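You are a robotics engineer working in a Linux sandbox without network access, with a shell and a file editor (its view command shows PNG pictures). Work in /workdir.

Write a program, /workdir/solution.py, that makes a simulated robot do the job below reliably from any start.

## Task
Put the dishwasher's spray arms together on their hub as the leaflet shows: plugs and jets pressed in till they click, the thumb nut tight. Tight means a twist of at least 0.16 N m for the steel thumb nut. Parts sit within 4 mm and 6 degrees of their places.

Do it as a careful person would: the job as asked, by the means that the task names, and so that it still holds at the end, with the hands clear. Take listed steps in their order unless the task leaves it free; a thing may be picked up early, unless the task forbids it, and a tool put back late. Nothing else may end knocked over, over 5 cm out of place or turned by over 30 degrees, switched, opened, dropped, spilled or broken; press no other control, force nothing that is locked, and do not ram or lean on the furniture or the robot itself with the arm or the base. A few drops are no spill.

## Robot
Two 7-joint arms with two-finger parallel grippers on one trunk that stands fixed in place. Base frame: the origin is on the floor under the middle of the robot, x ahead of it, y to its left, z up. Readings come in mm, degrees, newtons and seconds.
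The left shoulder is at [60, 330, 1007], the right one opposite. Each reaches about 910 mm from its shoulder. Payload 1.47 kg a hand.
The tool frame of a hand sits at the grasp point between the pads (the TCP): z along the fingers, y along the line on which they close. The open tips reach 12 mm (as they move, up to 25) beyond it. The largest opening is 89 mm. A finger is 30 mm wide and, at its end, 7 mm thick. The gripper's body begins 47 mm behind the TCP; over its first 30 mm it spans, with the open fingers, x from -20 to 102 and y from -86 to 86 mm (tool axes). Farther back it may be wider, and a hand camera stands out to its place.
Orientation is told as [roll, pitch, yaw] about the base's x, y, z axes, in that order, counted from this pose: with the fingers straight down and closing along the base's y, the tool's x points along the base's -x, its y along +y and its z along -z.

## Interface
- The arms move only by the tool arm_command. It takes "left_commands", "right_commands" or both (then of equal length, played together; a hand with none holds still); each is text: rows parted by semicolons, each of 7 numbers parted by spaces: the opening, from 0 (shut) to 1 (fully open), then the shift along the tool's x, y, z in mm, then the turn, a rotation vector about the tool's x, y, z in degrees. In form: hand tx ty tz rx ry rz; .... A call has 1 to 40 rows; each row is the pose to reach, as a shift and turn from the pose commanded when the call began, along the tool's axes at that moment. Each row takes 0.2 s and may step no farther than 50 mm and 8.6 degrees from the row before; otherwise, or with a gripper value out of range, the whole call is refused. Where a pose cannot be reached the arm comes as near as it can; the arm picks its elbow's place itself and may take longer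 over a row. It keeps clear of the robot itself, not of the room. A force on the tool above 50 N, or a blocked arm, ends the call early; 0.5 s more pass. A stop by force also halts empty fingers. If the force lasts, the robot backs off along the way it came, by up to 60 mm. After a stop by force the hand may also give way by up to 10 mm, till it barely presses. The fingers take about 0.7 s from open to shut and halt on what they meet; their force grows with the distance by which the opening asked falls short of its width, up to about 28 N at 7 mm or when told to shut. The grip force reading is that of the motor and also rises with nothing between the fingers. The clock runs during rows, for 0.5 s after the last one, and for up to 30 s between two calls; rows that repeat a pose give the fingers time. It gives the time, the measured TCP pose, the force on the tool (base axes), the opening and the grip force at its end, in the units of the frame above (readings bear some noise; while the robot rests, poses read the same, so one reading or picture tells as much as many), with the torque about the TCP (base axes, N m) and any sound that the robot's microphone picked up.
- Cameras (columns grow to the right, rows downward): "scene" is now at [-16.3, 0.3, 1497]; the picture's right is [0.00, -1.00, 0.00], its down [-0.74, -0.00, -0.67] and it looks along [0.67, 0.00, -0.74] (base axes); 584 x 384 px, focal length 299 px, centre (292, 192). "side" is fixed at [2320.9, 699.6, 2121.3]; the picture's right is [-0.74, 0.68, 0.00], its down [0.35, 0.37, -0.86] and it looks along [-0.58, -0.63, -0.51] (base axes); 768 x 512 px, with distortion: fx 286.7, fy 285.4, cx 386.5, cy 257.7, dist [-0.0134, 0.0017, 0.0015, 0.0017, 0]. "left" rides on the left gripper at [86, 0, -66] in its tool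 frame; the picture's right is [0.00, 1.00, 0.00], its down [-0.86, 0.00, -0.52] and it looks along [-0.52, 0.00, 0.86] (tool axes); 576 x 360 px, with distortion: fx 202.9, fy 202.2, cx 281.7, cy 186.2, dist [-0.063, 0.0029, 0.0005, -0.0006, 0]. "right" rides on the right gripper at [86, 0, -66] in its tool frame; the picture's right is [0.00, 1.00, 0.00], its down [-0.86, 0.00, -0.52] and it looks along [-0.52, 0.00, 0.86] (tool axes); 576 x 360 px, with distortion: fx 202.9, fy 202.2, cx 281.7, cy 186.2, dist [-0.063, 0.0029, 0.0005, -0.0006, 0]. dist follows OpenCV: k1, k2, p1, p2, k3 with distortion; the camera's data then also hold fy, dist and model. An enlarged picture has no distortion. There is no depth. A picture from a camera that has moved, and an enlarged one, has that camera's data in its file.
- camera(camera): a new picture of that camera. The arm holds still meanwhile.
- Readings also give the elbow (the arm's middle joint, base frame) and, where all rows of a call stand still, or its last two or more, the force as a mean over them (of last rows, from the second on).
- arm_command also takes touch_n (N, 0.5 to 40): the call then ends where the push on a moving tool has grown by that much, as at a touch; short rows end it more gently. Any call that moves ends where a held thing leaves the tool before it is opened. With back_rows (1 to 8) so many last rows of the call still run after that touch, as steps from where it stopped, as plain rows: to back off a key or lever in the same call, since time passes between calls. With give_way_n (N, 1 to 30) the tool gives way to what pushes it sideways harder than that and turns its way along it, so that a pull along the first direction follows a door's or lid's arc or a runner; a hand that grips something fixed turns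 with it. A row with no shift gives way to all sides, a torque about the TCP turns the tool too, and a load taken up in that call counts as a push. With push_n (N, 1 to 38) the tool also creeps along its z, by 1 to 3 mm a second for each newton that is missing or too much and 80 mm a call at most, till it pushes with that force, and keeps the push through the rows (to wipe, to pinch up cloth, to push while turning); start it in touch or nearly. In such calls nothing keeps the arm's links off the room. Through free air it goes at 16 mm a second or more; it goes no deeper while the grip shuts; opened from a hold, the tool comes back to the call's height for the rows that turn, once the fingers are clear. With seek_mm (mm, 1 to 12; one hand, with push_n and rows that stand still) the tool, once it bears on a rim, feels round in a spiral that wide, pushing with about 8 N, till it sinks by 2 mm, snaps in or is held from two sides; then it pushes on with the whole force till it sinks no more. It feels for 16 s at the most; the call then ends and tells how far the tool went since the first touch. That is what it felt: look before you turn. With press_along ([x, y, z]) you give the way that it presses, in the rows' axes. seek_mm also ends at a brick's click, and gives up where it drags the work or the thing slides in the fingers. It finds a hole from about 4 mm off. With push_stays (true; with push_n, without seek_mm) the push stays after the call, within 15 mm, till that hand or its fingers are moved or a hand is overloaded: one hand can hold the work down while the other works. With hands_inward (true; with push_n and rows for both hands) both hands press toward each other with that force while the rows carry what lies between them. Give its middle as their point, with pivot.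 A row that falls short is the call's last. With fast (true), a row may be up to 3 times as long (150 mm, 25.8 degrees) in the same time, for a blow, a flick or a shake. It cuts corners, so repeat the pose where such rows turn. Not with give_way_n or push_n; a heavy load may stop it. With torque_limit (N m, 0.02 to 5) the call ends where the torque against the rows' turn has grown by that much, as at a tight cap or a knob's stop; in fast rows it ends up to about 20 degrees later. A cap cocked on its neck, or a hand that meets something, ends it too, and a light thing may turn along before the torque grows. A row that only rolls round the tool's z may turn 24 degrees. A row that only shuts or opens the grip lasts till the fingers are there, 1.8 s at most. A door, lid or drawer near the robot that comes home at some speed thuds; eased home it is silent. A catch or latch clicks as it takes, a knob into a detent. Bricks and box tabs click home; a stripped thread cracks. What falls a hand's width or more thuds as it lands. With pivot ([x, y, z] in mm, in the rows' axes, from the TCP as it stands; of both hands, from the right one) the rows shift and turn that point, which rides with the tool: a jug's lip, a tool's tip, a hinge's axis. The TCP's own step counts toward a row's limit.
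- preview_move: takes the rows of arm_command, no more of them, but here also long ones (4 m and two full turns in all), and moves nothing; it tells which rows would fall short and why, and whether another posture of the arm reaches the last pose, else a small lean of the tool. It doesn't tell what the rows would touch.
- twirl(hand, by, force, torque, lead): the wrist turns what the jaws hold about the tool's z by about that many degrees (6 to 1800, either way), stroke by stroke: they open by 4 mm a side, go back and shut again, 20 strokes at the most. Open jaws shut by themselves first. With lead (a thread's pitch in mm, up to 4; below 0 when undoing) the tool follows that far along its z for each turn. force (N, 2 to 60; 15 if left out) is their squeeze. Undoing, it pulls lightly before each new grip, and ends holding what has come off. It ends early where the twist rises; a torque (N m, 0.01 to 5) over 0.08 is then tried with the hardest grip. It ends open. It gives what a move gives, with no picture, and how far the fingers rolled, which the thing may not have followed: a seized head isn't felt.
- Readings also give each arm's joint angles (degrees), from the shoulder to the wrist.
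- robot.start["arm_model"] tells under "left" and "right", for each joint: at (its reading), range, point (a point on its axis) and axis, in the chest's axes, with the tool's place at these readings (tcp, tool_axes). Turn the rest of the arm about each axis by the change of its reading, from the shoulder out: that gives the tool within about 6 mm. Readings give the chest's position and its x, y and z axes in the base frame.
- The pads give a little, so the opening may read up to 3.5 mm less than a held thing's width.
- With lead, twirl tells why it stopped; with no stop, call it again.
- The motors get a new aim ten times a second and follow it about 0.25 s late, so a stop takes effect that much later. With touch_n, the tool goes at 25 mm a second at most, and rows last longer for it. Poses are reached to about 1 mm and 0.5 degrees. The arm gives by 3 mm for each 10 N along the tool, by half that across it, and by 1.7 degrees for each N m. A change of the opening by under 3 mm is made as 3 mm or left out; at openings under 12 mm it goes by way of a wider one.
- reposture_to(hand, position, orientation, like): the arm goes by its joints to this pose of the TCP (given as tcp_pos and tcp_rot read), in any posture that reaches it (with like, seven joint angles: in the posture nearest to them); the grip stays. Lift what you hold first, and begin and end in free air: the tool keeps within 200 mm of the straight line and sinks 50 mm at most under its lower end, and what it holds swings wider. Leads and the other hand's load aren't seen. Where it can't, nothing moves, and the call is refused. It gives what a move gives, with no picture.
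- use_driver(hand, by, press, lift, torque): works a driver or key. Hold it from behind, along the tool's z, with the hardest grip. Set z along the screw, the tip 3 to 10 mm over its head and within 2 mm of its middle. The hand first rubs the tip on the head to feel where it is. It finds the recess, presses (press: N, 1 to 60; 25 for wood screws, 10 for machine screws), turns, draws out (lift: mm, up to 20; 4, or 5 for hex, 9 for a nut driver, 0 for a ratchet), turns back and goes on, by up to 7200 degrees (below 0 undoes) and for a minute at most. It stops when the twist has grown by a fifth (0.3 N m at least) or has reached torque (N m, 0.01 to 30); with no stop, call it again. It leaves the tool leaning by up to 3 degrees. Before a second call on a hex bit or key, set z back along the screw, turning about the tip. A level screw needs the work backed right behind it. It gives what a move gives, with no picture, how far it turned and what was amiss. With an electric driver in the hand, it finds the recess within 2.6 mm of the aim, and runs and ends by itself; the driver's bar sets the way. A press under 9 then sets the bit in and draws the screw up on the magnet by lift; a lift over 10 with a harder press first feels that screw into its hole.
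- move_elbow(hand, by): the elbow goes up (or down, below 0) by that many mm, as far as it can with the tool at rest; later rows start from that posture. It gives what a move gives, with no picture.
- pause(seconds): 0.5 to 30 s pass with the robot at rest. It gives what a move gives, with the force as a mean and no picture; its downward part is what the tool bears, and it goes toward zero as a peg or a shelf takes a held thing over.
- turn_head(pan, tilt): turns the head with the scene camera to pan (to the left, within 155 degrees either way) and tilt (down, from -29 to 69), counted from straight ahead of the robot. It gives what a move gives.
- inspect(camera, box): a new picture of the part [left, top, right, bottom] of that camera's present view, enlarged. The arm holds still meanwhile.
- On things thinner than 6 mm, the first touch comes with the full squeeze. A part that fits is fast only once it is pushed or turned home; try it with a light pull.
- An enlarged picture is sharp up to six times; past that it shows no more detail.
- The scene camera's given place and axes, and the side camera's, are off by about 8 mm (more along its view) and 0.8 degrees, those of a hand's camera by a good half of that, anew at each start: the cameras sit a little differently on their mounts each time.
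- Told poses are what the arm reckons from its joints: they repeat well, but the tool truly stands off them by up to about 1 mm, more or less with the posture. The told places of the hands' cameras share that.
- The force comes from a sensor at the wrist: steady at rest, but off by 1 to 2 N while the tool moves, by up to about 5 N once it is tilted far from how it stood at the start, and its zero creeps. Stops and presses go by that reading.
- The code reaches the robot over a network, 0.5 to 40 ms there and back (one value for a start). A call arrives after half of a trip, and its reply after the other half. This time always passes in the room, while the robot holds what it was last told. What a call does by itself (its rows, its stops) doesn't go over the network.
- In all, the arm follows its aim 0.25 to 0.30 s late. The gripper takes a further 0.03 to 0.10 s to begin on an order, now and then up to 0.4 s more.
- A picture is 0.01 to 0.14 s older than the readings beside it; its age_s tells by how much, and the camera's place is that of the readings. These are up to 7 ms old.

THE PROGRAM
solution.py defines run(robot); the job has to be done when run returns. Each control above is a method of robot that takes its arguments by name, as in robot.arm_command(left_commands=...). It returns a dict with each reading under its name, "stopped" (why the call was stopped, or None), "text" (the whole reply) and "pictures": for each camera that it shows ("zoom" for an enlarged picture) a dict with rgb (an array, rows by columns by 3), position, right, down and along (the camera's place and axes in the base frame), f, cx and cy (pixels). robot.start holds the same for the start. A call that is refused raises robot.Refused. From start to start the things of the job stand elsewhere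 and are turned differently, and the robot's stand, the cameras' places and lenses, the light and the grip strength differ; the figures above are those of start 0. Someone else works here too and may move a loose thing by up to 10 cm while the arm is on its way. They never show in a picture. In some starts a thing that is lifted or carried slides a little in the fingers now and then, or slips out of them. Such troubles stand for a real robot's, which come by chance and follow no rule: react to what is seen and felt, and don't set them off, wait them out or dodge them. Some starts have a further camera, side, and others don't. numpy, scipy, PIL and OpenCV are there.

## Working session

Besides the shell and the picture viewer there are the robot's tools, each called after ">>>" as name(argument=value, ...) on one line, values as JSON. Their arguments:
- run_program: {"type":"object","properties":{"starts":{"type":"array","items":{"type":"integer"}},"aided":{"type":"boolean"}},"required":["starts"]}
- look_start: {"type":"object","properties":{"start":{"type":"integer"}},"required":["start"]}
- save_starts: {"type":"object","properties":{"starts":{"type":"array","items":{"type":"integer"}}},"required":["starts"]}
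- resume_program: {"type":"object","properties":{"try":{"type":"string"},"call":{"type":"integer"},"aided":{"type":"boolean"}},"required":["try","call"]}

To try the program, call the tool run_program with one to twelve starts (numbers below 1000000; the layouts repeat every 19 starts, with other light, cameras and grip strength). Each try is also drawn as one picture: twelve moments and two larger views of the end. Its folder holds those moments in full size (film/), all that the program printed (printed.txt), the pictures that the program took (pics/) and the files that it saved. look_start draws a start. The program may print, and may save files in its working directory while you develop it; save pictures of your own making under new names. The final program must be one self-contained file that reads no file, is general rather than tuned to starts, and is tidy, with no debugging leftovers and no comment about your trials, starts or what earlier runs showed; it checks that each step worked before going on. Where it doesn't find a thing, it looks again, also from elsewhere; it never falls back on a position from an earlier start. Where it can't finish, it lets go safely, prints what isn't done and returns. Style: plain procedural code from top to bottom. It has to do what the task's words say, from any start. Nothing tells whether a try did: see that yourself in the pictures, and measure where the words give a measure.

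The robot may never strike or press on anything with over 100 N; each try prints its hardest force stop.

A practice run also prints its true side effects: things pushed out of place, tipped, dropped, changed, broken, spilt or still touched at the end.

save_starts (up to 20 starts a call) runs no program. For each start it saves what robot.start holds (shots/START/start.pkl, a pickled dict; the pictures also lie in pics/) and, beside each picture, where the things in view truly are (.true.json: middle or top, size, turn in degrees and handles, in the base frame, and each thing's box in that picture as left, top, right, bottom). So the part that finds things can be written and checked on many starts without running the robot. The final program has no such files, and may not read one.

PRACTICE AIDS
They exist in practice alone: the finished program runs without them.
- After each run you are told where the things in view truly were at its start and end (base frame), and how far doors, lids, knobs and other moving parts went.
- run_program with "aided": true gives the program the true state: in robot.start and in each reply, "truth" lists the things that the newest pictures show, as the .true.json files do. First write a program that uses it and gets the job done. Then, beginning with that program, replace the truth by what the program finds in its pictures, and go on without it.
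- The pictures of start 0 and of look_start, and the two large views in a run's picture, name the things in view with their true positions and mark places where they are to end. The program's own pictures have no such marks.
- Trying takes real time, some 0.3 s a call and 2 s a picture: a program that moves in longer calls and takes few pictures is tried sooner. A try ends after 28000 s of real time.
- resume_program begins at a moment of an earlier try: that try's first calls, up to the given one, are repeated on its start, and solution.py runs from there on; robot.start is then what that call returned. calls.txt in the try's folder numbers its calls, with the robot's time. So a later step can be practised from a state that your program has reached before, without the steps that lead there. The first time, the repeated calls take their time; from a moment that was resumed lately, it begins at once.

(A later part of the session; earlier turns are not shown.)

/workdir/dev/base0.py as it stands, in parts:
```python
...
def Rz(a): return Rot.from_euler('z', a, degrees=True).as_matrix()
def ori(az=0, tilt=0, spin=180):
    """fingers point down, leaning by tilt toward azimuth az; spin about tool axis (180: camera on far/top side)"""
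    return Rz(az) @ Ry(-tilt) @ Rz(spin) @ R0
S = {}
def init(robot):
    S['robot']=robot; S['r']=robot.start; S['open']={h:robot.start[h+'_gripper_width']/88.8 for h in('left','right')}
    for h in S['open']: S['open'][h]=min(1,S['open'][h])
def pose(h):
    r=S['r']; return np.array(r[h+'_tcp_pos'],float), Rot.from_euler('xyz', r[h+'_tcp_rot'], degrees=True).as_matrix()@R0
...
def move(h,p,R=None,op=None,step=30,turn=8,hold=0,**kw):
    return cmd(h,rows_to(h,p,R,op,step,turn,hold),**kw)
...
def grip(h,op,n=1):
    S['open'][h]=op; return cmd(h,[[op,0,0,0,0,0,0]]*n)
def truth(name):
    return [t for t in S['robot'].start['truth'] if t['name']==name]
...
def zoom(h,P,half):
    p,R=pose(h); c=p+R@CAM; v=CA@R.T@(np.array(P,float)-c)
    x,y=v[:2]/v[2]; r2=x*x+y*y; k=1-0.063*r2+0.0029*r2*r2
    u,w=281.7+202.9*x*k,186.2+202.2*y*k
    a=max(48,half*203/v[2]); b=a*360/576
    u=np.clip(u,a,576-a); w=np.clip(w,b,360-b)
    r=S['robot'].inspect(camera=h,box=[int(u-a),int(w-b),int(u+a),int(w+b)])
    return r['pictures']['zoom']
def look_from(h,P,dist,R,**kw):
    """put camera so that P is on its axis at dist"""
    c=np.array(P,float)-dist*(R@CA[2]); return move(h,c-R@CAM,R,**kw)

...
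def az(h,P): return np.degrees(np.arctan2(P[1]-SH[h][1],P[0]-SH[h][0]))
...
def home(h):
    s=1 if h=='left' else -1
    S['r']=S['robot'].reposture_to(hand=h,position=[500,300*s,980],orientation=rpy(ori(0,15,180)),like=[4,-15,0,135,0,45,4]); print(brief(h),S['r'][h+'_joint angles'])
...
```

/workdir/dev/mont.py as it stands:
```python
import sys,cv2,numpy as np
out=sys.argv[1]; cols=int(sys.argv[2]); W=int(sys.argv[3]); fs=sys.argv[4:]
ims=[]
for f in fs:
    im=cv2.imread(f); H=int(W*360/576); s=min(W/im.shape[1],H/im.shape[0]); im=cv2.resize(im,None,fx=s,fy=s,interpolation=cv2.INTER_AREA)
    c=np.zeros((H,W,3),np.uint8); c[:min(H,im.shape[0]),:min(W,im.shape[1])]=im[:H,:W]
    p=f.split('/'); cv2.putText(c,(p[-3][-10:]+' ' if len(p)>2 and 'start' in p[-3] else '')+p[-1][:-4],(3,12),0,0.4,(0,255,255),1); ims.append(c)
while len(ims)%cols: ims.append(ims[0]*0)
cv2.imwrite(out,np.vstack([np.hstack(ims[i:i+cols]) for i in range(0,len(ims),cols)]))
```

```bash
cd /workdir; cat > dev/c1.py <<'EOF'
import builtins
def print(*a,**k): pass
def run(robot):
    init(robot); L='left'; Rr='right'; out=[]
    T=lambda n,i=0:np.array(truth(n)[i]['centre'],float)
    home(Rr); home(L)
    for h,C in ((Rr,T('bearing ring')+[0,0,6]),(L,T('thin rinse arm')+[0,0,18])):
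        if h==L: move(Rr,[450,-400,980],ori(0,15,180))
        a=az(h,C)
        for (da,t,d,ox,oy) in ((0,40,260,0,0),(0,40,170,0,0),(60,40,170,0,0),(60,10,170,0,0),(0,5,170,0,0),(-70,10,170,0,0),(-60,40,170,0,0),(0,30,200,0,110),(0,30,200,0,-110),(0,30,200,-90,0)):
            R=ori(a+da,t,180); look_from(h,C+Rz(a)@[ox,oy,0],d,R,op=1,hold=1)
            pic=zoom(h,C,45); out.append(dict(h=h,pic=pic,pose=pose(h),C=C,kind='ring'))
        move(h,[520,C[1],900],ori(0,31,180))
        for op in (1,0.45,0.2):
            grip(h,op,2); p,R=pose(h); w=S['r'][h+'_gripper_width']
            pic=zoom(h,p+R@[0,0,0],max(45,w/2+30)); out.append(dict(h=h,pic=pic,pose=pose(h),w=w,kind='finger'))
        grip(h,1)
    pickle.dump(out,open('cal.pkl','wb'))
EOF
cat dev/base0.py dev/c1.py > solution.py
```

```text
(no output)
```

>>> run_program(starts=[1,4], aided=true)

```text
start 1: the program ran to its end; ended at 59 s after 59 calls; force stops 0; side effects: none; picture: runs/016_start1/film.png
truly, at the start (base frame, mm): spray arm hub middle [763.0, 133.0, 805.0], turned -91.0 degrees; bearing ring middle [539.0, -188.0, 750.0], turned -6.0 degrees; thick wash arm middle [615.0, 192.0, 763.0], turned -91.0 degrees; thin rinse arm middle [545.0, 193.0, 762.0], turned -91.0 degrees; end plug middle [600.0, -197.0, 761.0], turned -6.0 degrees; end plug middle [593.0, -265.0, 761.0], turned 174.0 degrees; blue rinse jet middle [663.0, -203.0, 758.0], turned -6.0 degrees; blue rinse jet middle [710.0, -278.0, 758.0], turned -6.0 degrees; yellow rinse jet middle [655.0, -273.0, 758.0], turned -6.0 degrees; yellow rinse jet middle [717.0, -209.0, 758.0], turned -6.0 degrees; steel thumb nut middle [531.0, -261.0, 753.0], turned -6.0 degrees; jet tray middle [629.0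, -235.0, 747.0], turned -96.0 degrees; spray arm tray middle [581.0, 192.0, 747.0], turned -91.0 degrees
truly, at the end (base frame, mm): spray arm hub middle [763.0, 133.0, 805.0], turned -91.0 degrees; bearing ring middle [539.0, -188.0, 750.0], turned -6.0 degrees; thick wash arm middle [615.0, 192.0, 763.0], turned -91.0 degrees; thin rinse arm middle [545.0, 193.0, 762.0], turned -91.0 degrees; end plug middle [600.0, -197.0, 761.0], turned -6.0 degrees; end plug middle [593.0, -265.0, 761.0], turned 174.0 degrees; blue rinse jet middle [663.0, -203.0, 758.0], turned -6.0 degrees; blue rinse jet middle [710.0, -278.0, 758.0], turned -6.0 degrees; yellow rinse jet middle [655.0, -273.0, 758.0], turned -6.0 degrees; yellow rinse jet middle [717.0, -209.0, 758.0], turned -6.0 degrees; steel thumb nut middle [531.0, -261.0, 753.0], turned -6.0 degrees; spray arm tray middle [581.0, 192.0, 747.0], turned -91.0 degrees; jet tray middle [629.0, -235.0, 747.0], turned -96.0 degrees; leaflet middle [970.0, 158.0, 873.0], turned -93.0 degrees

start 4: the program ran to its end; ended at 62 s after 59 calls; force stops 0; side effects: none; picture: runs/016_start4/film.png
truly, at the start (base frame, mm): spray arm hub middle [765.0, 196.0, 805.0], turned -99.0 degrees; bearing ring middle [526.0, -57.0, 750.0], turned -2.0 degrees; thick wash arm middle [597.0, 299.0, 763.0], turned -91.0 degrees; thin rinse arm middle [527.0, 301.0, 762.0], turned -91.0 degrees; end plug middle [588.0, -61.0, 761.0], turned -2.0 degrees; end plug middle [586.0, -130.0, 761.0], turned 179.0 degrees; blue rinse jet middle [651.0, -62.0, 758.0], turned -2.0 degrees; blue rinse jet middle [704.0, -134.0, 758.0], turned -2.0 degrees; yellow rinse jet middle [649.0, -132.0, 758.0], turned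 -2.0 degrees; yellow rinse jet middle [706.0, -64.0, 758.0], turned -2.0 degrees; steel thumb nut middle [524.0, -131.0, 753.0], turned -2.0 degrees; jet tray middle [620.0, -97.0, 747.0], turned -92.0 degrees; spray arm tray middle [563.0, 300.0, 747.0], turned -91.0 degrees
truly, at the end (base frame, mm): spray arm hub middle [765.0, 196.0, 805.0], turned -99.0 degrees; bearing ring middle [526.0, -57.0, 750.0], turned -2.0 degrees; thick wash arm middle [597.0, 299.0, 763.0], turned -91.0 degrees; thin rinse arm middle [527.0, 301.0, 762.0], turned -91.0 degrees; end plug middle [588.0, -61.0, 761.0], turned -2.0 degrees; end plug middle [586.0, -130.0, 761.0], turned 179.0 degrees; blue rinse jet middle [651.0, -62.0, 758.0], turned -2.0 degrees; blue rinse jet middle [704.0, -134.0, 758.0], turned -2.0 degrees; yellow rinse jet middle [649.0, -132.0, 758.0], turned -2.0 degrees; yellow rinse jet middle [706.0, -64.0, 758.0], turned -2.0 degrees; steel thumb nut middle [524.0, -131.0, 753.0], turned -2.0 degrees; spray arm tray middle [563.0, 300.0, 747.0], turned -91.0 degrees; jet tray middle [620.0, -97.0, 747.0], turned -92.0 degrees
```

```bash
cd /workdir; ls runs/016_start1; cd runs/016_start1/pics; python3 /workdir/dev/mont.py /tmp/m.png 2 576 $(ls *_zoom.png | sed -n '2p;11,13p;15p;25p')
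```

```text
cal.pkl
calls.txt
film
film.png
pics
printed.txt
solution.py
```

View /tmp/m.png

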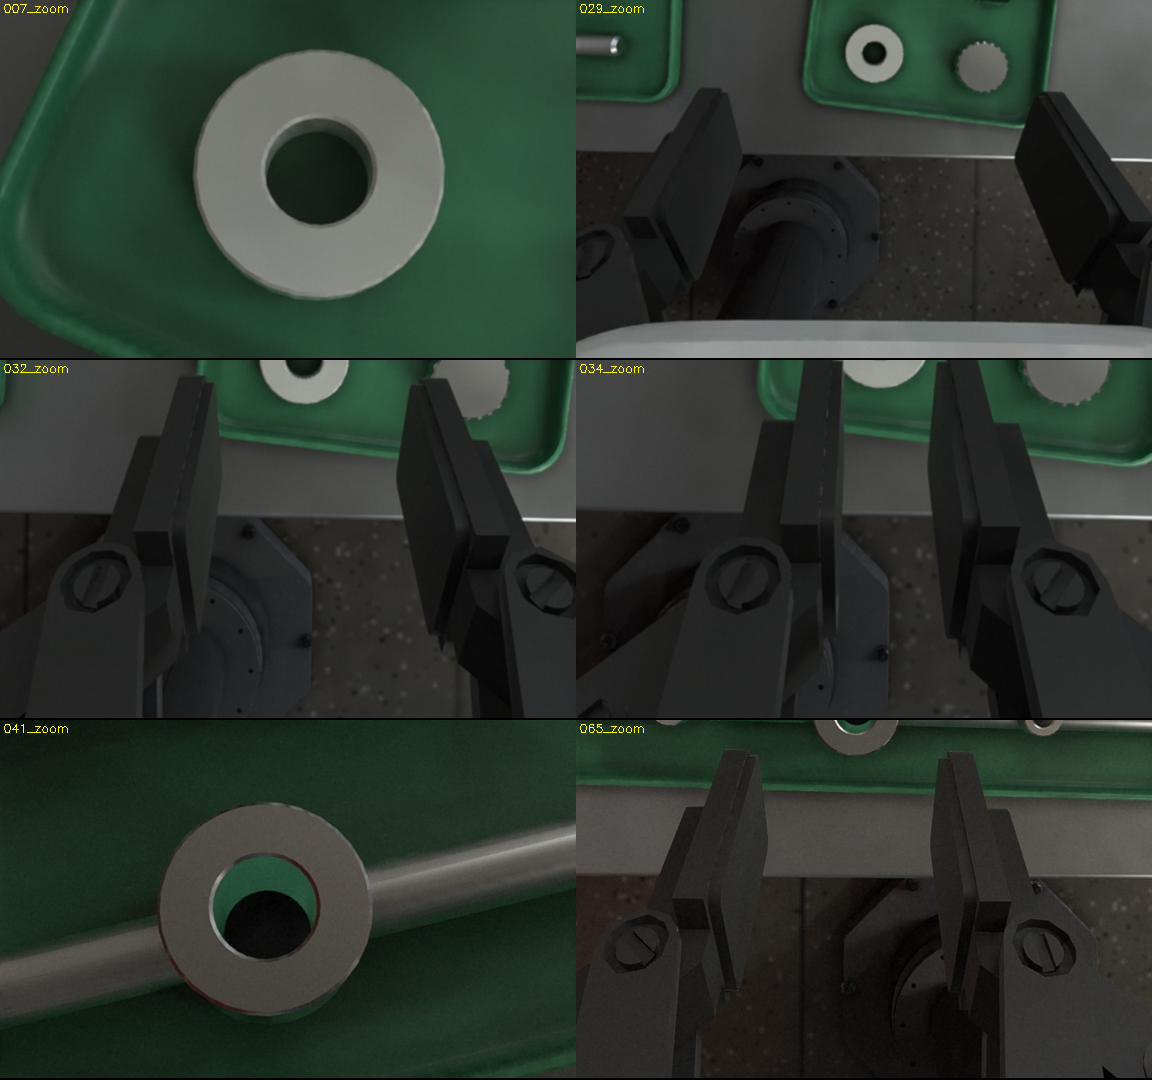

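```bash
cd /workdir; ls; ls dev runs; cat dev/base0.py
```

```text
dev
pics
runs
shots
solution.py
start0
dev:
base0.py
c1.py
e1.py
e2.py
e3.py
e4.py
e5.py
e6.py
e7.py
e8.py
e9.py
geo.py
kin.py
log.sh
mont.py
p1.py
p2.py
p3.py

runs:
002_start0
003_start0
004_start0
005_start0
006_start0
007_start0
008_start0
009_start0
010_start0
011_start14
011_start9
012_start3
013_start3
014_start3
015_start3
016_start1
016_start4
import numpy as np, cv2, pickle
from scipy.spatial.transform import Rotation as Rot
R0 = np.diag([-1.0, 1.0, -1.0])
def Rx(a): return Rot.from_euler('x', a, degrees=True).as_matrix()
def Ry(a): return Rot.from_euler('y', a, degrees=True).as_matrix()
def Rz(a): return Rot.from_euler('z', a, degrees=True).as_matrix()
def ori(az=0, tilt=0, spin=180):
    """fingers point down, leaning by tilt toward azimuth az; spin about tool axis (180: camera on far/top side)"""
    return Rz(az) @ Ry(-tilt) @ Rz(spin) @ R0
S = {}
def init(robot):
    S['robot']=robot; S['r']=robot.start; S['open']={h:robot.start[h+'_gripper_width']/88.8 for h in('left','right')}
    for h in S['open']: S['open'][h]=min(1,S['open'][h])
def pose(h):
    r=S['r']; return np.array(r[h+'_tcp_pos'],float), Rot.from_euler('xyz', r[h+'_tcp_rot'], degrees=True).as_matrix()@R0
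def brief(h):
    r=S['r']
    f=lambda v:' '.join(f'{x:g}' for x in v)
    return f"t={r['time_s']} {h[0]} p={f(r[h+'_tcp_pos'])} r={f(r[h+'_tcp_rot'])} F={f(r[h+'_ft_force'])} T={f(r[h+'_torque'])} w={r[h+'_gripper_width']} g={r[h+'_gripper_force']}"
def extra():
    return ' | '.join(l[:110] for l in S['r']['text'].split('\n') if not l.startswith(('left_','right_','time_s','chest','head pan','left joints allow','right joints allow')))
def rows_to(h,p,R,op=None,step=30,turn=8,hold=0):
    p0,Rc=pose(h)
    if R is None: R=Rc
    if op is not None: S['open'][h]=op
    d=Rc.T@(np.array(p,float)-p0); w=Rot.from_matrix(Rc.T@R).as_rotvec(degrees=True)
    n=max(1,int(np.ceil(max(np.linalg.norm(d)/step,np.linalg.norm(w)/turn))))
    return [[S['open'][h],*(d*k/n),*(w*k/n)] for k in list(range(1,n+1))+[n]*hold]
def txt(rows): return '; '.join(' '.join(f'{v:.3f}' for v in r) for r in rows)
def cmd(h,rows,**kw):
    S['r']=S['robot'].arm_command(**{h+'_commands':txt(rows)},**kw)
    print(brief(h),extra()); return S['r']
def move(h,p,R=None,op=None,step=30,turn=8,hold=0,**kw):
    return cmd(h,rows_to(h,p,R,op,step,turn,hold),**kw)
def rel(h,d,**kw): return move(h,pose(h)[0]+np.array(d,float),**kw)
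def grip(h,op,n=1):
    S['open'][h]=op; return cmd(h,[[op,0,0,0,0,0,0]]*n)
def truth(name):
    return [t for t in S['robot'].start['truth'] if t['name']==name]
def project(pic,P):
    d=np.array(P,float)-pic['position']
    x,y,z=d@pic['right'],d@pic['down'],d@pic['along']
    return np.array([pic['cx']+pic['f']*x/z,pic['cy']+pic.get('fy',pic['f'])*y/z]),z
CAM=np.array([86,0,-66.]); CA=np.array([[0,1,0],[-0.8564,0,-0.5164],[-0.5164,0,0.8564]])
def zoom(h,P,half):
    p,R=pose(h); c=p+R@CAM; v=CA@R.T@(np.array(P,float)-c)
    x,y=v[:2]/v[2]; r2=x*x+y*y; k=1-0.063*r2+0.0029*r2*r2
    u,w=281.7+202.9*x*k,186.2+202.2*y*k
    a=max(48,half*203/v[2]); b=a*360/576
    u=np.clip(u,a,576-a); w=np.clip(w,b,360-b)
    r=S['robot'].inspect(camera=h,box=[int(u-a),int(w-b),int(u+a),int(w+b)])
    return r['pictures']['zoom']
def look_from(h,P,dist,R,**kw):
    """put camera so that P is on its axis at dist"""
    c=np.array(P,float)-dist*(R@CA[2]); return move(h,c-R@CAM,R,**kw)

def tru(*names):
    r=S['robot'].camera(camera='scene')
    for t in r['truth']:
        if not names or any(n in t['name'] for n in names): print('   ',t['name'],t['centre'],t['yaw'],t['tilt'],t['foot_top_z'])
    return r['truth']
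def tipext(w):
    s=(35.47-(88.8-w)/2)/55; return 12+55*np.sqrt(1-s*s)-42.04
def corner(R,w):
    """lowest finger corner relative to TCP"""
    sx=-15 if R[2,0]>0 else 15
    return R@np.array([sx,0,tipext(w)])
def scene_zoom(P,half=130):
    pic=S['robot'].start['pictures']['scene'] if 'scene' in S['robot'].start['pictures'] else S['robot'].camera(camera='scene')['pictures']['scene']
    (u,v),z=project(pic,P); a=max(49,half*pic['f']/z)
    S['robot'].inspect(camera='scene',box=[int(u-a),int(v-a*.66),int(u+a),int(v+a*.66)])
def u(a): return np.array([np.cos(np.radians(a)),np.sin(np.radians(a)),0.])
def frame(zdir,ydir):
    y=np.array(ydir,float); y/=np.linalg.norm(y); z=np.array(zdir,float); z=z-y*(z@y); z/=np.linalg.norm(z)
    return np.column_stack([np.cross(y,z),y,z])
def path(h,poses,**kw):
    p0,Rc=pose(h)
    return cmd(h,[[S['open'][h],*(Rc.T@(p-p0)),*Rot.from_matrix(Rc.T@R).as_rotvec(degrees=True)] for p,R in poses],**kw)
def wait(h):
    S['r']=S['robot'].pause(seconds=0.5); print(brief(h),extra())
SH={'left':np.array([60,330,1007.]),'right':np.array([60,-330,1007.])}
def az(h,P): return np.degrees(np.arctan2(P[1]-SH[h][1],P[0]-SH[h][0]))
def slack(h,p,R):
    q=p-247*R[:,2]-SH[h]; a=q@R[:,2]; b=np.linalg.norm(q-a*R[:,2]); return 648.8-np.hypot(a,b-76)
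def find(name,near=None,quiet=True):
    T=[t for t in S['robot'].camera(camera='scene')['truth'] if name in t['name']]
    if not T:
        for c in('left','right'):
            T+=[t for t in S['robot'].camera(camera=c)['truth'] if name in t['name']]
    if near is not None: T.sort(key=lambda t:np.linalg.norm(np.array(t['centre'])-near))
    print('   ',T[0]['name'],T[0]['centre'],T[0]['yaw'],T[0]['tilt'],T[0]['foot_top_z'])
    return np.array(T[0]['centre'],float),T[0]['yaw']
def creep(h,P,R,d,back=(24,12,5,0),**kw):
    for b in back: move(h,P-np.array(d)*b,R,step=20,hold=0,**kw)
DOWN=np.array([0,0,-1.])
def pick(h,C,zlow,w,R,op,fwd=2):
    a=np.degrees(np.arctan2(R[1,2],R[0,2]))
    P=np.array([C[0],C[1],zlow])-corner(R,w); 
    k=corner(R,w); P=np.array([C[0],C[1],zlow])-k-fwd*u(a)
    move(h,P+[0,0,70],R,op=op); creep(h,P,R,DOWN,(15,0))
    grip(h,0); p,Rm=pose(h); return Rm.T@(np.array(C,float)-p)
def rpy(R): return [float(v) for v in Rot.from_matrix(R@R0).as_euler('xyz',degrees=True)]
def home(h):
    s=1 if h=='left' else -1
    S['r']=S['robot'].reposture_to(hand=h,position=[500,300*s,980],orientation=rpy(ori(0,15,180)),like=[4,-15,0,135,0,45,4]); print(brief(h),S['r'][h+'_joint angles'])
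def about(ax,deg): return Rot.from_rotvec(np.array(ax,float)*deg,degrees=True).as_matrix()
```

```bash
cd /workdir; cat dev/p1.py; echo ------; cat dev/p2.py; echo ------; cat dev/p3.py; echo -----; cat dev/geo.py; cat dev/mont.py; cat dev/log.sh; cat dev/c1.py
```

```text
def run(robot):
    init(robot); L='left'; Rr='right'
    T=lambda n,i=0:np.array(truth(n)[i]['centre'],float)
    hub=T('spray arm hub')
    home(Rr); home(L)
    R=ori(az(L,hub),40,180); P=np.array([hub[0],hub[1],800])-R[:,2]*12
    move(L,P-R[:,2]*120+[0,0,30],R,op=0.5); move(L,P-R[:,2]*40,R); move(L,P,R,step=15); grip(L,0)
    goal=np.array([750,100,805.]); d=goal-hub; G=pose(L)[0]+d
    for i in range(5):
        e=G-pose(L)[0]; e[2]=0
        if np.linalg.norm(e)<3: break
        rel(L,e,step=8,hold=1)
    f=np.array(S['r']['left_ft_force']); rel(L,f*0.9,hold=1)
    grip(L,0.5); move(L,pose(L)[0]-R[:,2]*120+[0,0,30],R); move(L,[480,350,950],ori(-15,20,180))
    hub,_=find('hub')
    a=az(Rr,hub)
    ring=T('bearing ring'); ring[2]=744
    off=pick(Rr,ring,745.5,40,ori(10,40,180),0.62)
    rel(Rr,[0,0,160]); R=ori(a,40,180); P=np.array([hub[0],hub[1],872])-R@off; print(slack(Rr,P,R))
    creep(Rr,P,R,DOWN); rel(Rr,[0,0,-85],step=8,touch_n=5); grip(Rr,0.62); move(Rr,pose(Rr)[0]-R[:,2]*60+[0,0,30],R); move(Rr,[500,-330,950],ori(0,30,180))
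    find('ring')
    th=T('thick wash arm'); th[2]=744; yaw=truth('thick wash arm')[0]['yaw']
    off=pick(L,th,762,48,ori(yaw,25,180),0.72,0)
    rel(L,[0,0,150]); R=ori(a-90,25,180); P=np.array([hub[0],hub[1],872])-R@off; print(slack(L,P,R))
    creep(L,P,R,DOWN); rel(L,[0,0,-84],step=8,touch_n=6); grip(L,0.72); rel(L,[0,0,90]); move(L,[450,500,980],ori(-15,20,180))
    print('PLUGS')
    plugs=sorted(truth('end plug'),key=lambda t:t['centre'][1]); ty=truth('bearing ring')[0]['yaw']
    for k,t in enumerate(plugs):
        hub,ya=find('thick'); hub[2]=806
        d0=u(ty+90 if k==0 else ty-90); d1=u(ya+180 if k==0 else ya)
        c=np.array(t['centre'],float); tip=c+d0*14.5
        # closing axis across the plug; camera toward +y
        R=frame([0,0,-1],u(ty)); R=about(u(ty+90),-10)@R
        P=c+d0*(3.5-2-15)-R[:,2]*14
        move(Rr,P+[0,0,90],R,op=0.6); creep(Rr,P,R,DOWN,(15,0)); grip(Rr,0); off=pose(Rr)[1].T@(tip-pose(Rr)[0])
        rel(Rr,[0,0,130])
        R=about(u(ya+180),-33)@Rz(ya+90-ty)@R
        end=hub-d1*205; P=end-d1*4-R@off; print('slack',slack(Rr,P,R),R[:,2])
        move(Rr,P-d1*25+[0,0,80],R); creep(Rr,P,R,d1,(20,10,4,0))
        robot.camera(camera=Rr); scene_zoom(end,100)
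        rel(Rr,d1*14,step=2,touch_n=3)
        cmd(Rr,[[0,0,0,0,0,0,0]]*8,push_n=20,press_along=[float(x) for x in pose(Rr)[1].T@d1])
        wait(Rr)
        grip(Rr,0.5); move(Rr,pose(Rr)[0]-R[:,2]*60,R); rel(Rr,[0,0,40]); move(Rr,[550,-200,950],R)
        find('plug',end); find('hub')
------
def run(robot):
    init(robot); L='left'; Rr='right'
    hub=np.array([742.5,99.7,806]); ya=-58
    # both hands press the plugs with shut fingertips
    P={}; D={L:u(ya),Rr:u(ya+180)}
    for h in (L,Rr):
        d=D[h]; back=hub-d*224
        z=DOWN*np.cos(np.radians(30))+d*np.sin(np.radians(30))
        R=frame(z,np.cross(d,DOWN)*(-1 if h==L else 1)); 
        if h==Rr: R=frame([0,0,-1],u(ya+90)); R=about(d,-38)@about(u(ya+90),-20)@R
        else: R=ori(ya,25,180)
        c=max(([s,0,24.4] for s in(-15,15)),key=lambda c:(R@c)@d)
        P[h]=back-R@c-d*6; print(h,slack(h,P[h],R),R[:,2])
        move(h,P[h]-d*15+[0,0,80],R,op=0); creep(h,P[h],R,d,(15,0))
    scene_zoom(hub,300)
    for h in (L,Rr): rel(h,D[h]*12,step=2,touch_n=3)
    for i in range(8):
        S['r']=robot.arm_command(**{h+'_commands':txt(rows_to(h,pose(h)[0]+D[h]*4,None,hold=2)) for h in D})
        print(brief(L),'\n',brief(Rr),extra())
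    S['r']=robot.arm_command(**{h+'_commands':txt(rows_to(h,pose(h)[0]-D[h]*50,None,step=8)) for h in D})
    for h in D: rel(h,[0,0,90])
    move(Rr,[500,-330,950],ori(0,30,180))
    tru('plug','hub')
    print('THIN')
    th=np.array([536,273,744.])
    off=pick(L,th,760,36,ori(-88,25,180),0.6,0)
    rel(L,[0,0,150]); R=ori(ya,25,180); P=np.array([hub[0],hub[1],872])-R@off; print(slack(L,P,R))
    creep(L,P,R,DOWN); rel(L,[0,0,-47],step=6,touch_n=6); grip(L,0.6); rel(L,[0,0,90]); move(L,[450,500,980],ori(-15,20,180))
    hub,yt=find('thin')
    print('JET')
    jet=np.array([725,-86,746.])
    R=ori(15,40,180)
    off=pick(Rr,jet,757,16,R,0.4,1); robot.camera(camera=Rr); zoom(Rr,jet+[0,0,15],30)
    rel(Rr,[0,0,30],step=5); rel(Rr,[0,0,110]);  zoom(Rr,pose(Rr)[0]+R[:,2]*20,30); scene_zoom(pose(Rr)[0],40)
    s=hub+u(yt)*170; s[2]=825+29
    R=ori(az(Rr,s),40,180); P=s+[0,0,3]-R@off; print(slack(Rr,P,R))
    creep(Rr,P,R,DOWN); zoom(Rr,s,30); find('blue',s)
    rel(Rr,[0,0,-16],step=2,touch_n=3); find('blue',s)
    for i in range(12):
        r=rel(Rr,[0,0,-2.5],hold=2)
        if 'heard' in r['text']: break
    find('blue',s); find('thin'); find('hub')
------
def run(robot):
    init(robot); L='left'; Rr='right'; S['open'][Rr]=0
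    hub=np.array([742.7,100,806]); ya=-58
    z0=pose(Rr)[0][2]
    for i in range(6):
        r=rel(Rr,[0,0,-4],hold=2)
        if pose(Rr)[0][2]<z0-5: break
    tru('hub','thin','blue')
    for i in range(6):
        f=S['r']['right_ft_force'][2]
        r=rel(Rr,[0,0,max(f,3)*0.6],step=3,hold=1)
        if r['right_ft_force'][2]<2: break
    grip(Rr,0.4); rel(Rr,[0,0,50]); tru('hub','thin','blue')
    print('NUT')
    hub,_=find('hub')
    nut=np.array([592,-143,744.])
    R=ori(20,40,180)
    off=pick(Rr,nut,747,34,R,0.55,1); zoom(Rr,nut+[0,0,15],40)
    rel(Rr,[0,0,160]); a=az(Rr,hub)
    R=ori(a+30,40,180); P=np.array([hub[0],hub[1],872])-R@off; print(slack(Rr,P,R))
    creep(Rr,P,R,DOWN); zoom(Rr,P+R@off,40); find('nut')
    rel(Rr,[0,0,-14],step=2,touch_n=3); find('nut'); scene_zoom(P,50)
    piv=[float(x) for x in off]
    for k in range(3):
        p,R=pose(Rr); w=R.T@DOWN
        cmd(Rr,[[0,0,0,0,*(w*x)] for x in np.arange(6,61,6)],pivot=piv,torque_limit=0.25,push_n=5,press_along=[float(x) for x in w]); find('nut')
        grip(Rr,0.5)
        p,R=pose(Rr); w=R.T@DOWN
        cmd(Rr,[[0.5,0,0,0,*(-w*x)] for x in np.arange(7.5,61,7.5)],pivot=piv)
        grip(Rr,0)
-----
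import json,numpy as np,cv2
def load(path):
    d=json.load(open(path[:-4]+'.json'))
    for k in('position','right','down','along'): d[k]=np.array(d[k],float)
    d['rgb']=cv2.imread(path)[:,:,::-1].copy(); return d
def ray(p,u,v):
    d=p['along']+p['right']*(u-p['cx'])/p['f']+p['down']*(v-p['cy'])/p.get('fy',p['f']); return d
def onz(p,u,v,z):
    d=ray(p,u,v); return p['position']+d*(z-p['position'][2])/d[2]
def tri(obs):
    A=np.zeros((3,3));b=np.zeros(3)
    for p,u,v in obs:
        d=ray(p,u,v);d/=np.linalg.norm(d);M=np.eye(3)-np.outer(d,d);A+=M;b+=M@p['position']
    return np.linalg.solve(A,b)
def proj(p,P):
    d=np.asarray(P,float)-p['position']; z=d@p['along']; x=(d@p['right'])/z; y=(d@p['down'])/z
    if 'dist' in p and p['dist'] is not None:
        k1,k2,p1,p2,_=p['dist']; r2=x*x+y*y; k=1+k1*r2+k2*r2*r2
        x,y=x*k+2*p1*x*y+p2*(r2+2*x*x), y*k+p1*(r2+2*y*y)+2*p2*x*y
    return np.stack([p['cx']+p['f']*x,p['cy']+p.get('fy',p['f'])*y],-1),z
def ortho(p,z,x0,x1,y0,y1,res):
    X,Y=np.meshgrid(np.arange(x1,x0,-res),np.arange(y1,y0,-res),indexing='ij')
    uv,d=proj(p,np.stack([X,Y,X*0+z],-1)); uv[d<1]=-9
    return cv2.remap(p['rgb'],(uv[...,0]-.5).astype('f4'),(uv[...,1]-.5).astype('f4'),cv2.INTER_LINEAR)
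import sys,cv2,numpy as np
out=sys.argv[1]; cols=int(sys.argv[2]); W=int(sys.argv[3]); fs=sys.argv[4:]
ims=[]
for f in fs:
    im=cv2.imread(f); H=int(W*360/576); s=min(W/im.shape[1],H/im.shape[0]); im=cv2.resize(im,None,fx=s,fy=s,interpolation=cv2.INTER_AREA)
    c=np.zeros((H,W,3),np.uint8); c[:min(H,im.shape[0]),:min(W,im.shape[1])]=im[:H,:W]
    p=f.split('/'); cv2.putText(c,(p[-3][-10:]+' ' if len(p)>2 and 'start' in p[-3] else '')+p[-1][:-4],(3,12),0,0.4,(0,255,255),1); ims.append(c)
while len(ims)%cols: ims.append(ims[0]*0)
cv2.imwrite(out,np.vstack([np.hstack(ims[i:i+cols]) for i in range(0,len(ims),cols)]))
#!/bin/bash
# usage: log.sh from to  (latest run)
d=$(ls -d /workdir/runs/* | tail -1); cut -c1-260 $d/printed.txt | sed 's/ T=[^w]* w=/ w=/' | sed -n "$1,$2p"; tail -1 $d/calls.txt
import builtins
def print(*a,**k): pass
def run(robot):
    init(robot); L='left'; Rr='right'; out=[]
    T=lambda n,i=0:np.array(truth(n)[i]['centre'],float)
    home(Rr); home(L)
    for h,C in ((Rr,T('bearing ring')+[0,0,6]),(L,T('thin rinse arm')+[0,0,18])):
        if h==L: move(Rr,[450,-400,980],ori(0,15,180))
        a=az(h,C)
        for (da,t,d,ox,oy) in ((0,40,260,0,0),(0,40,170,0,0),(60,40,170,0,0),(60,10,170,0,0),(0,5,170,0,0),(-70,10,170,0,0),(-60,40,170,0,0),(0,30,200,0,110),(0,30,200,0,-110),(0,30,200,-90,0)):
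            R=ori(a+da,t,180); look_from(h,C+Rz(a)@[ox,oy,0],d,R,op=1,hold=1)
            pic=zoom(h,C,45); out.append(dict(h=h,pic=pic,pose=pose(h),C=C,kind='ring'))
        move(h,[520,C[1],900],ori(0,31,180))
        for op in (1,0.45,0.2):
            grip(h,op,2); p,R=pose(h); w=S['r'][h+'_gripper_width']
            pic=zoom(h,p+R@[0,0,0],max(45,w/2+30)); out.append(dict(h=h,pic=pic,pose=pose(h),w=w,kind='finger'))
        grip(h,1)
    pickle.dump(out,open('cal.pkl','wb'))
```

View /workdir/start0/pics/000_scene.png

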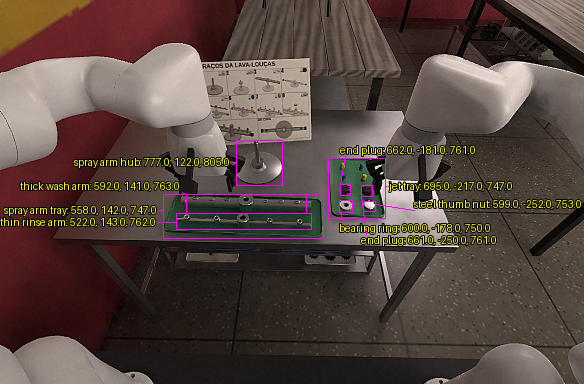

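```bash
cd /workdir; ls runs/016_start1 runs/016_start1/pics | head -80; python3 dev/mont.py /tmp/a.png 4 400 $(ls runs/016_start1/pics/*zoom*.png | head -26); cat runs/016_start1/pics/$(ls runs/016_start1/pics | grep zoom | grep -v true | grep json | head -1); cat shots/1/pics/*scene.true.json | head -c 3000
```

```text
runs/016_start1:
cal.pkl
calls.txt
film
film.png
pics
printed.txt
solution.py

runs/016_start1/pics:
000_left.json
000_left.png
000_right.json
000_right.png
000_scene.json
000_scene.png
000_side.json
000_side.png
005_zoom.json
005_zoom.png
007_zoom.json
007_zoom.png
010_zoom.json
010_zoom.png
012_zoom.json
012_zoom.png
014_zoom.json
014_zoom.png
017_zoom.json
017_zoom.png
019_zoom.json
019_zoom.png
021_zoom.json
021_zoom.png
024_zoom.json
024_zoom.png
026_zoom.json
026_zoom.png
029_zoom.json
029_zoom.png
032_zoom.json
032_zoom.png
034_zoom.json
034_zoom.png
039_zoom.json
039_zoom.png
041_zoom.json
041_zoom.png
043_zoom.json
043_zoom.png
046_zoom.json
046_zoom.png
048_zoom.json
048_zoom.png
050_zoom.json
050_zoom.png
053_zoom.json
053_zoom.png
055_zoom.json
055_zoom.png
057_zoom.json
057_zoom.png
060_zoom.json
060_zoom.png
063_zoom.json
063_zoom.png
065_zoom.json
065_zoom.png
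067_zoom.json
067_zoom.png
{"position": [500.3, -199.5, 1011.6], "right": [0.2889, -0.9573, 0.0057], "down": [-0.9461, -0.2865, -0.1511], "along": [0.1463, 0.0383, -0.9885], "f": 1202.5, "cx": 291.9, "cy": 186.1, "age_s": 0.018}{"time_s": 0.0, "things": [{"name": "spray arm hub", "centre": [763.0, 133.0, 805.0], "size": [170.0, 170.0, 129.0], "yaw": -91.0, "tilt": 0, "foot_top_z": [740.0, 869.0], "box": [237, 228, 270, 241]}, {"name": "bearing ring", "centre": [539.0, -188.0, 750.0], "size": [40.0, 40.0, 12.0], "yaw": -6.0, "tilt": 0, "foot_top_z": [744.0, 756.0], "box": [328, 260, 339, 270]}, {"name": "thick wash arm", "centre": [615.0, 192.0, 763.0], "size": [378.0, 48.0, 38.0], "yaw": -91.0, "tilt": 0, "foot_top_z": [744.0, 782.0], "box": [188, 242, 284, 257]}, {"name": "thin rinse arm", "centre": [545.0, 193.0, 762.0], "size": [410.0, 36.0, 36.0], "yaw": -91.0, "tilt": 0, "foot_top_z": [744.0, 780.0], "box": [179, 258, 288, 271]}, {"name": "end plug", "centre": [600.0, -197.0, 761.0], "size": [34.0, 34.0, 29.0], "yaw": -6.0, "tilt": 90, "foot_top_z": [742.0, 780.0], "box": [329, 246, 337, 255]}, {"name": "end plug", "centre": [593.0, -265.0, 761.0], "size": [34.0, 34.0, 29.0], "yaw": 174.0, "tilt": 90, "foot_top_z": [742.0, 780.0], "box": [346, 247, 355, 256]}, {"name": "blue rinse jet", "centre": [663.0, -203.0, 758.0], "size": [16.0, 16.0, 25.0], "yaw": -6.0, "tilt": 0, "foot_top_z": [746.0, 771.0]}, {"name": "blue rinse jet", "centre": [710.0, -278.0, 758.0], "size": [16.0, 16.0, 25.0], "yaw": -6.0, "tilt": 0, "foot_top_z": [746.0, 771.0]}, {"name": "yellow rinse jet", "centre": [655.0, -273.0, 758.0], "size": [16.0, 16.0, 25.0], "yaw": -6.0, "tilt": 0, "foot_top_z": [746.0, 771.0]}, {"name": "yellow rinse jet", "centre": [717.0, -209.0, 758.0], "size": [16.0, 16.0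, 25.0], "yaw": -6.0, "tilt": 0, "foot_top_z": [746.0, 771.0]}, {"name": "steel thumb nut", "centre": [531.0, -261.0, 753.0], "size": [34.0, 34.0, 18.0], "yaw": -6.0, "tilt": 0, "foot_top_z": [744.0, 761.0], "box": [348, 261, 357, 270]}, {"name": "jet tray", "centre": [629.0, -235.0, 747.0], "size": [170.0, 270.0, 15.0], "yaw": -96.0, "tilt": 0, "foot_top_z": [740.0, 755.0], "box": [319, 222, 366, 277]}, {"name": "spray arm tray", "centre": [581.0, 192.0, 747.0], "size": [480.0, 150.0, 14.0], "yaw": -91.0, "tilt": 0, "foot_top_z": [740.0, 754.0], "box": [168, 243, 297, 277]}]}
```

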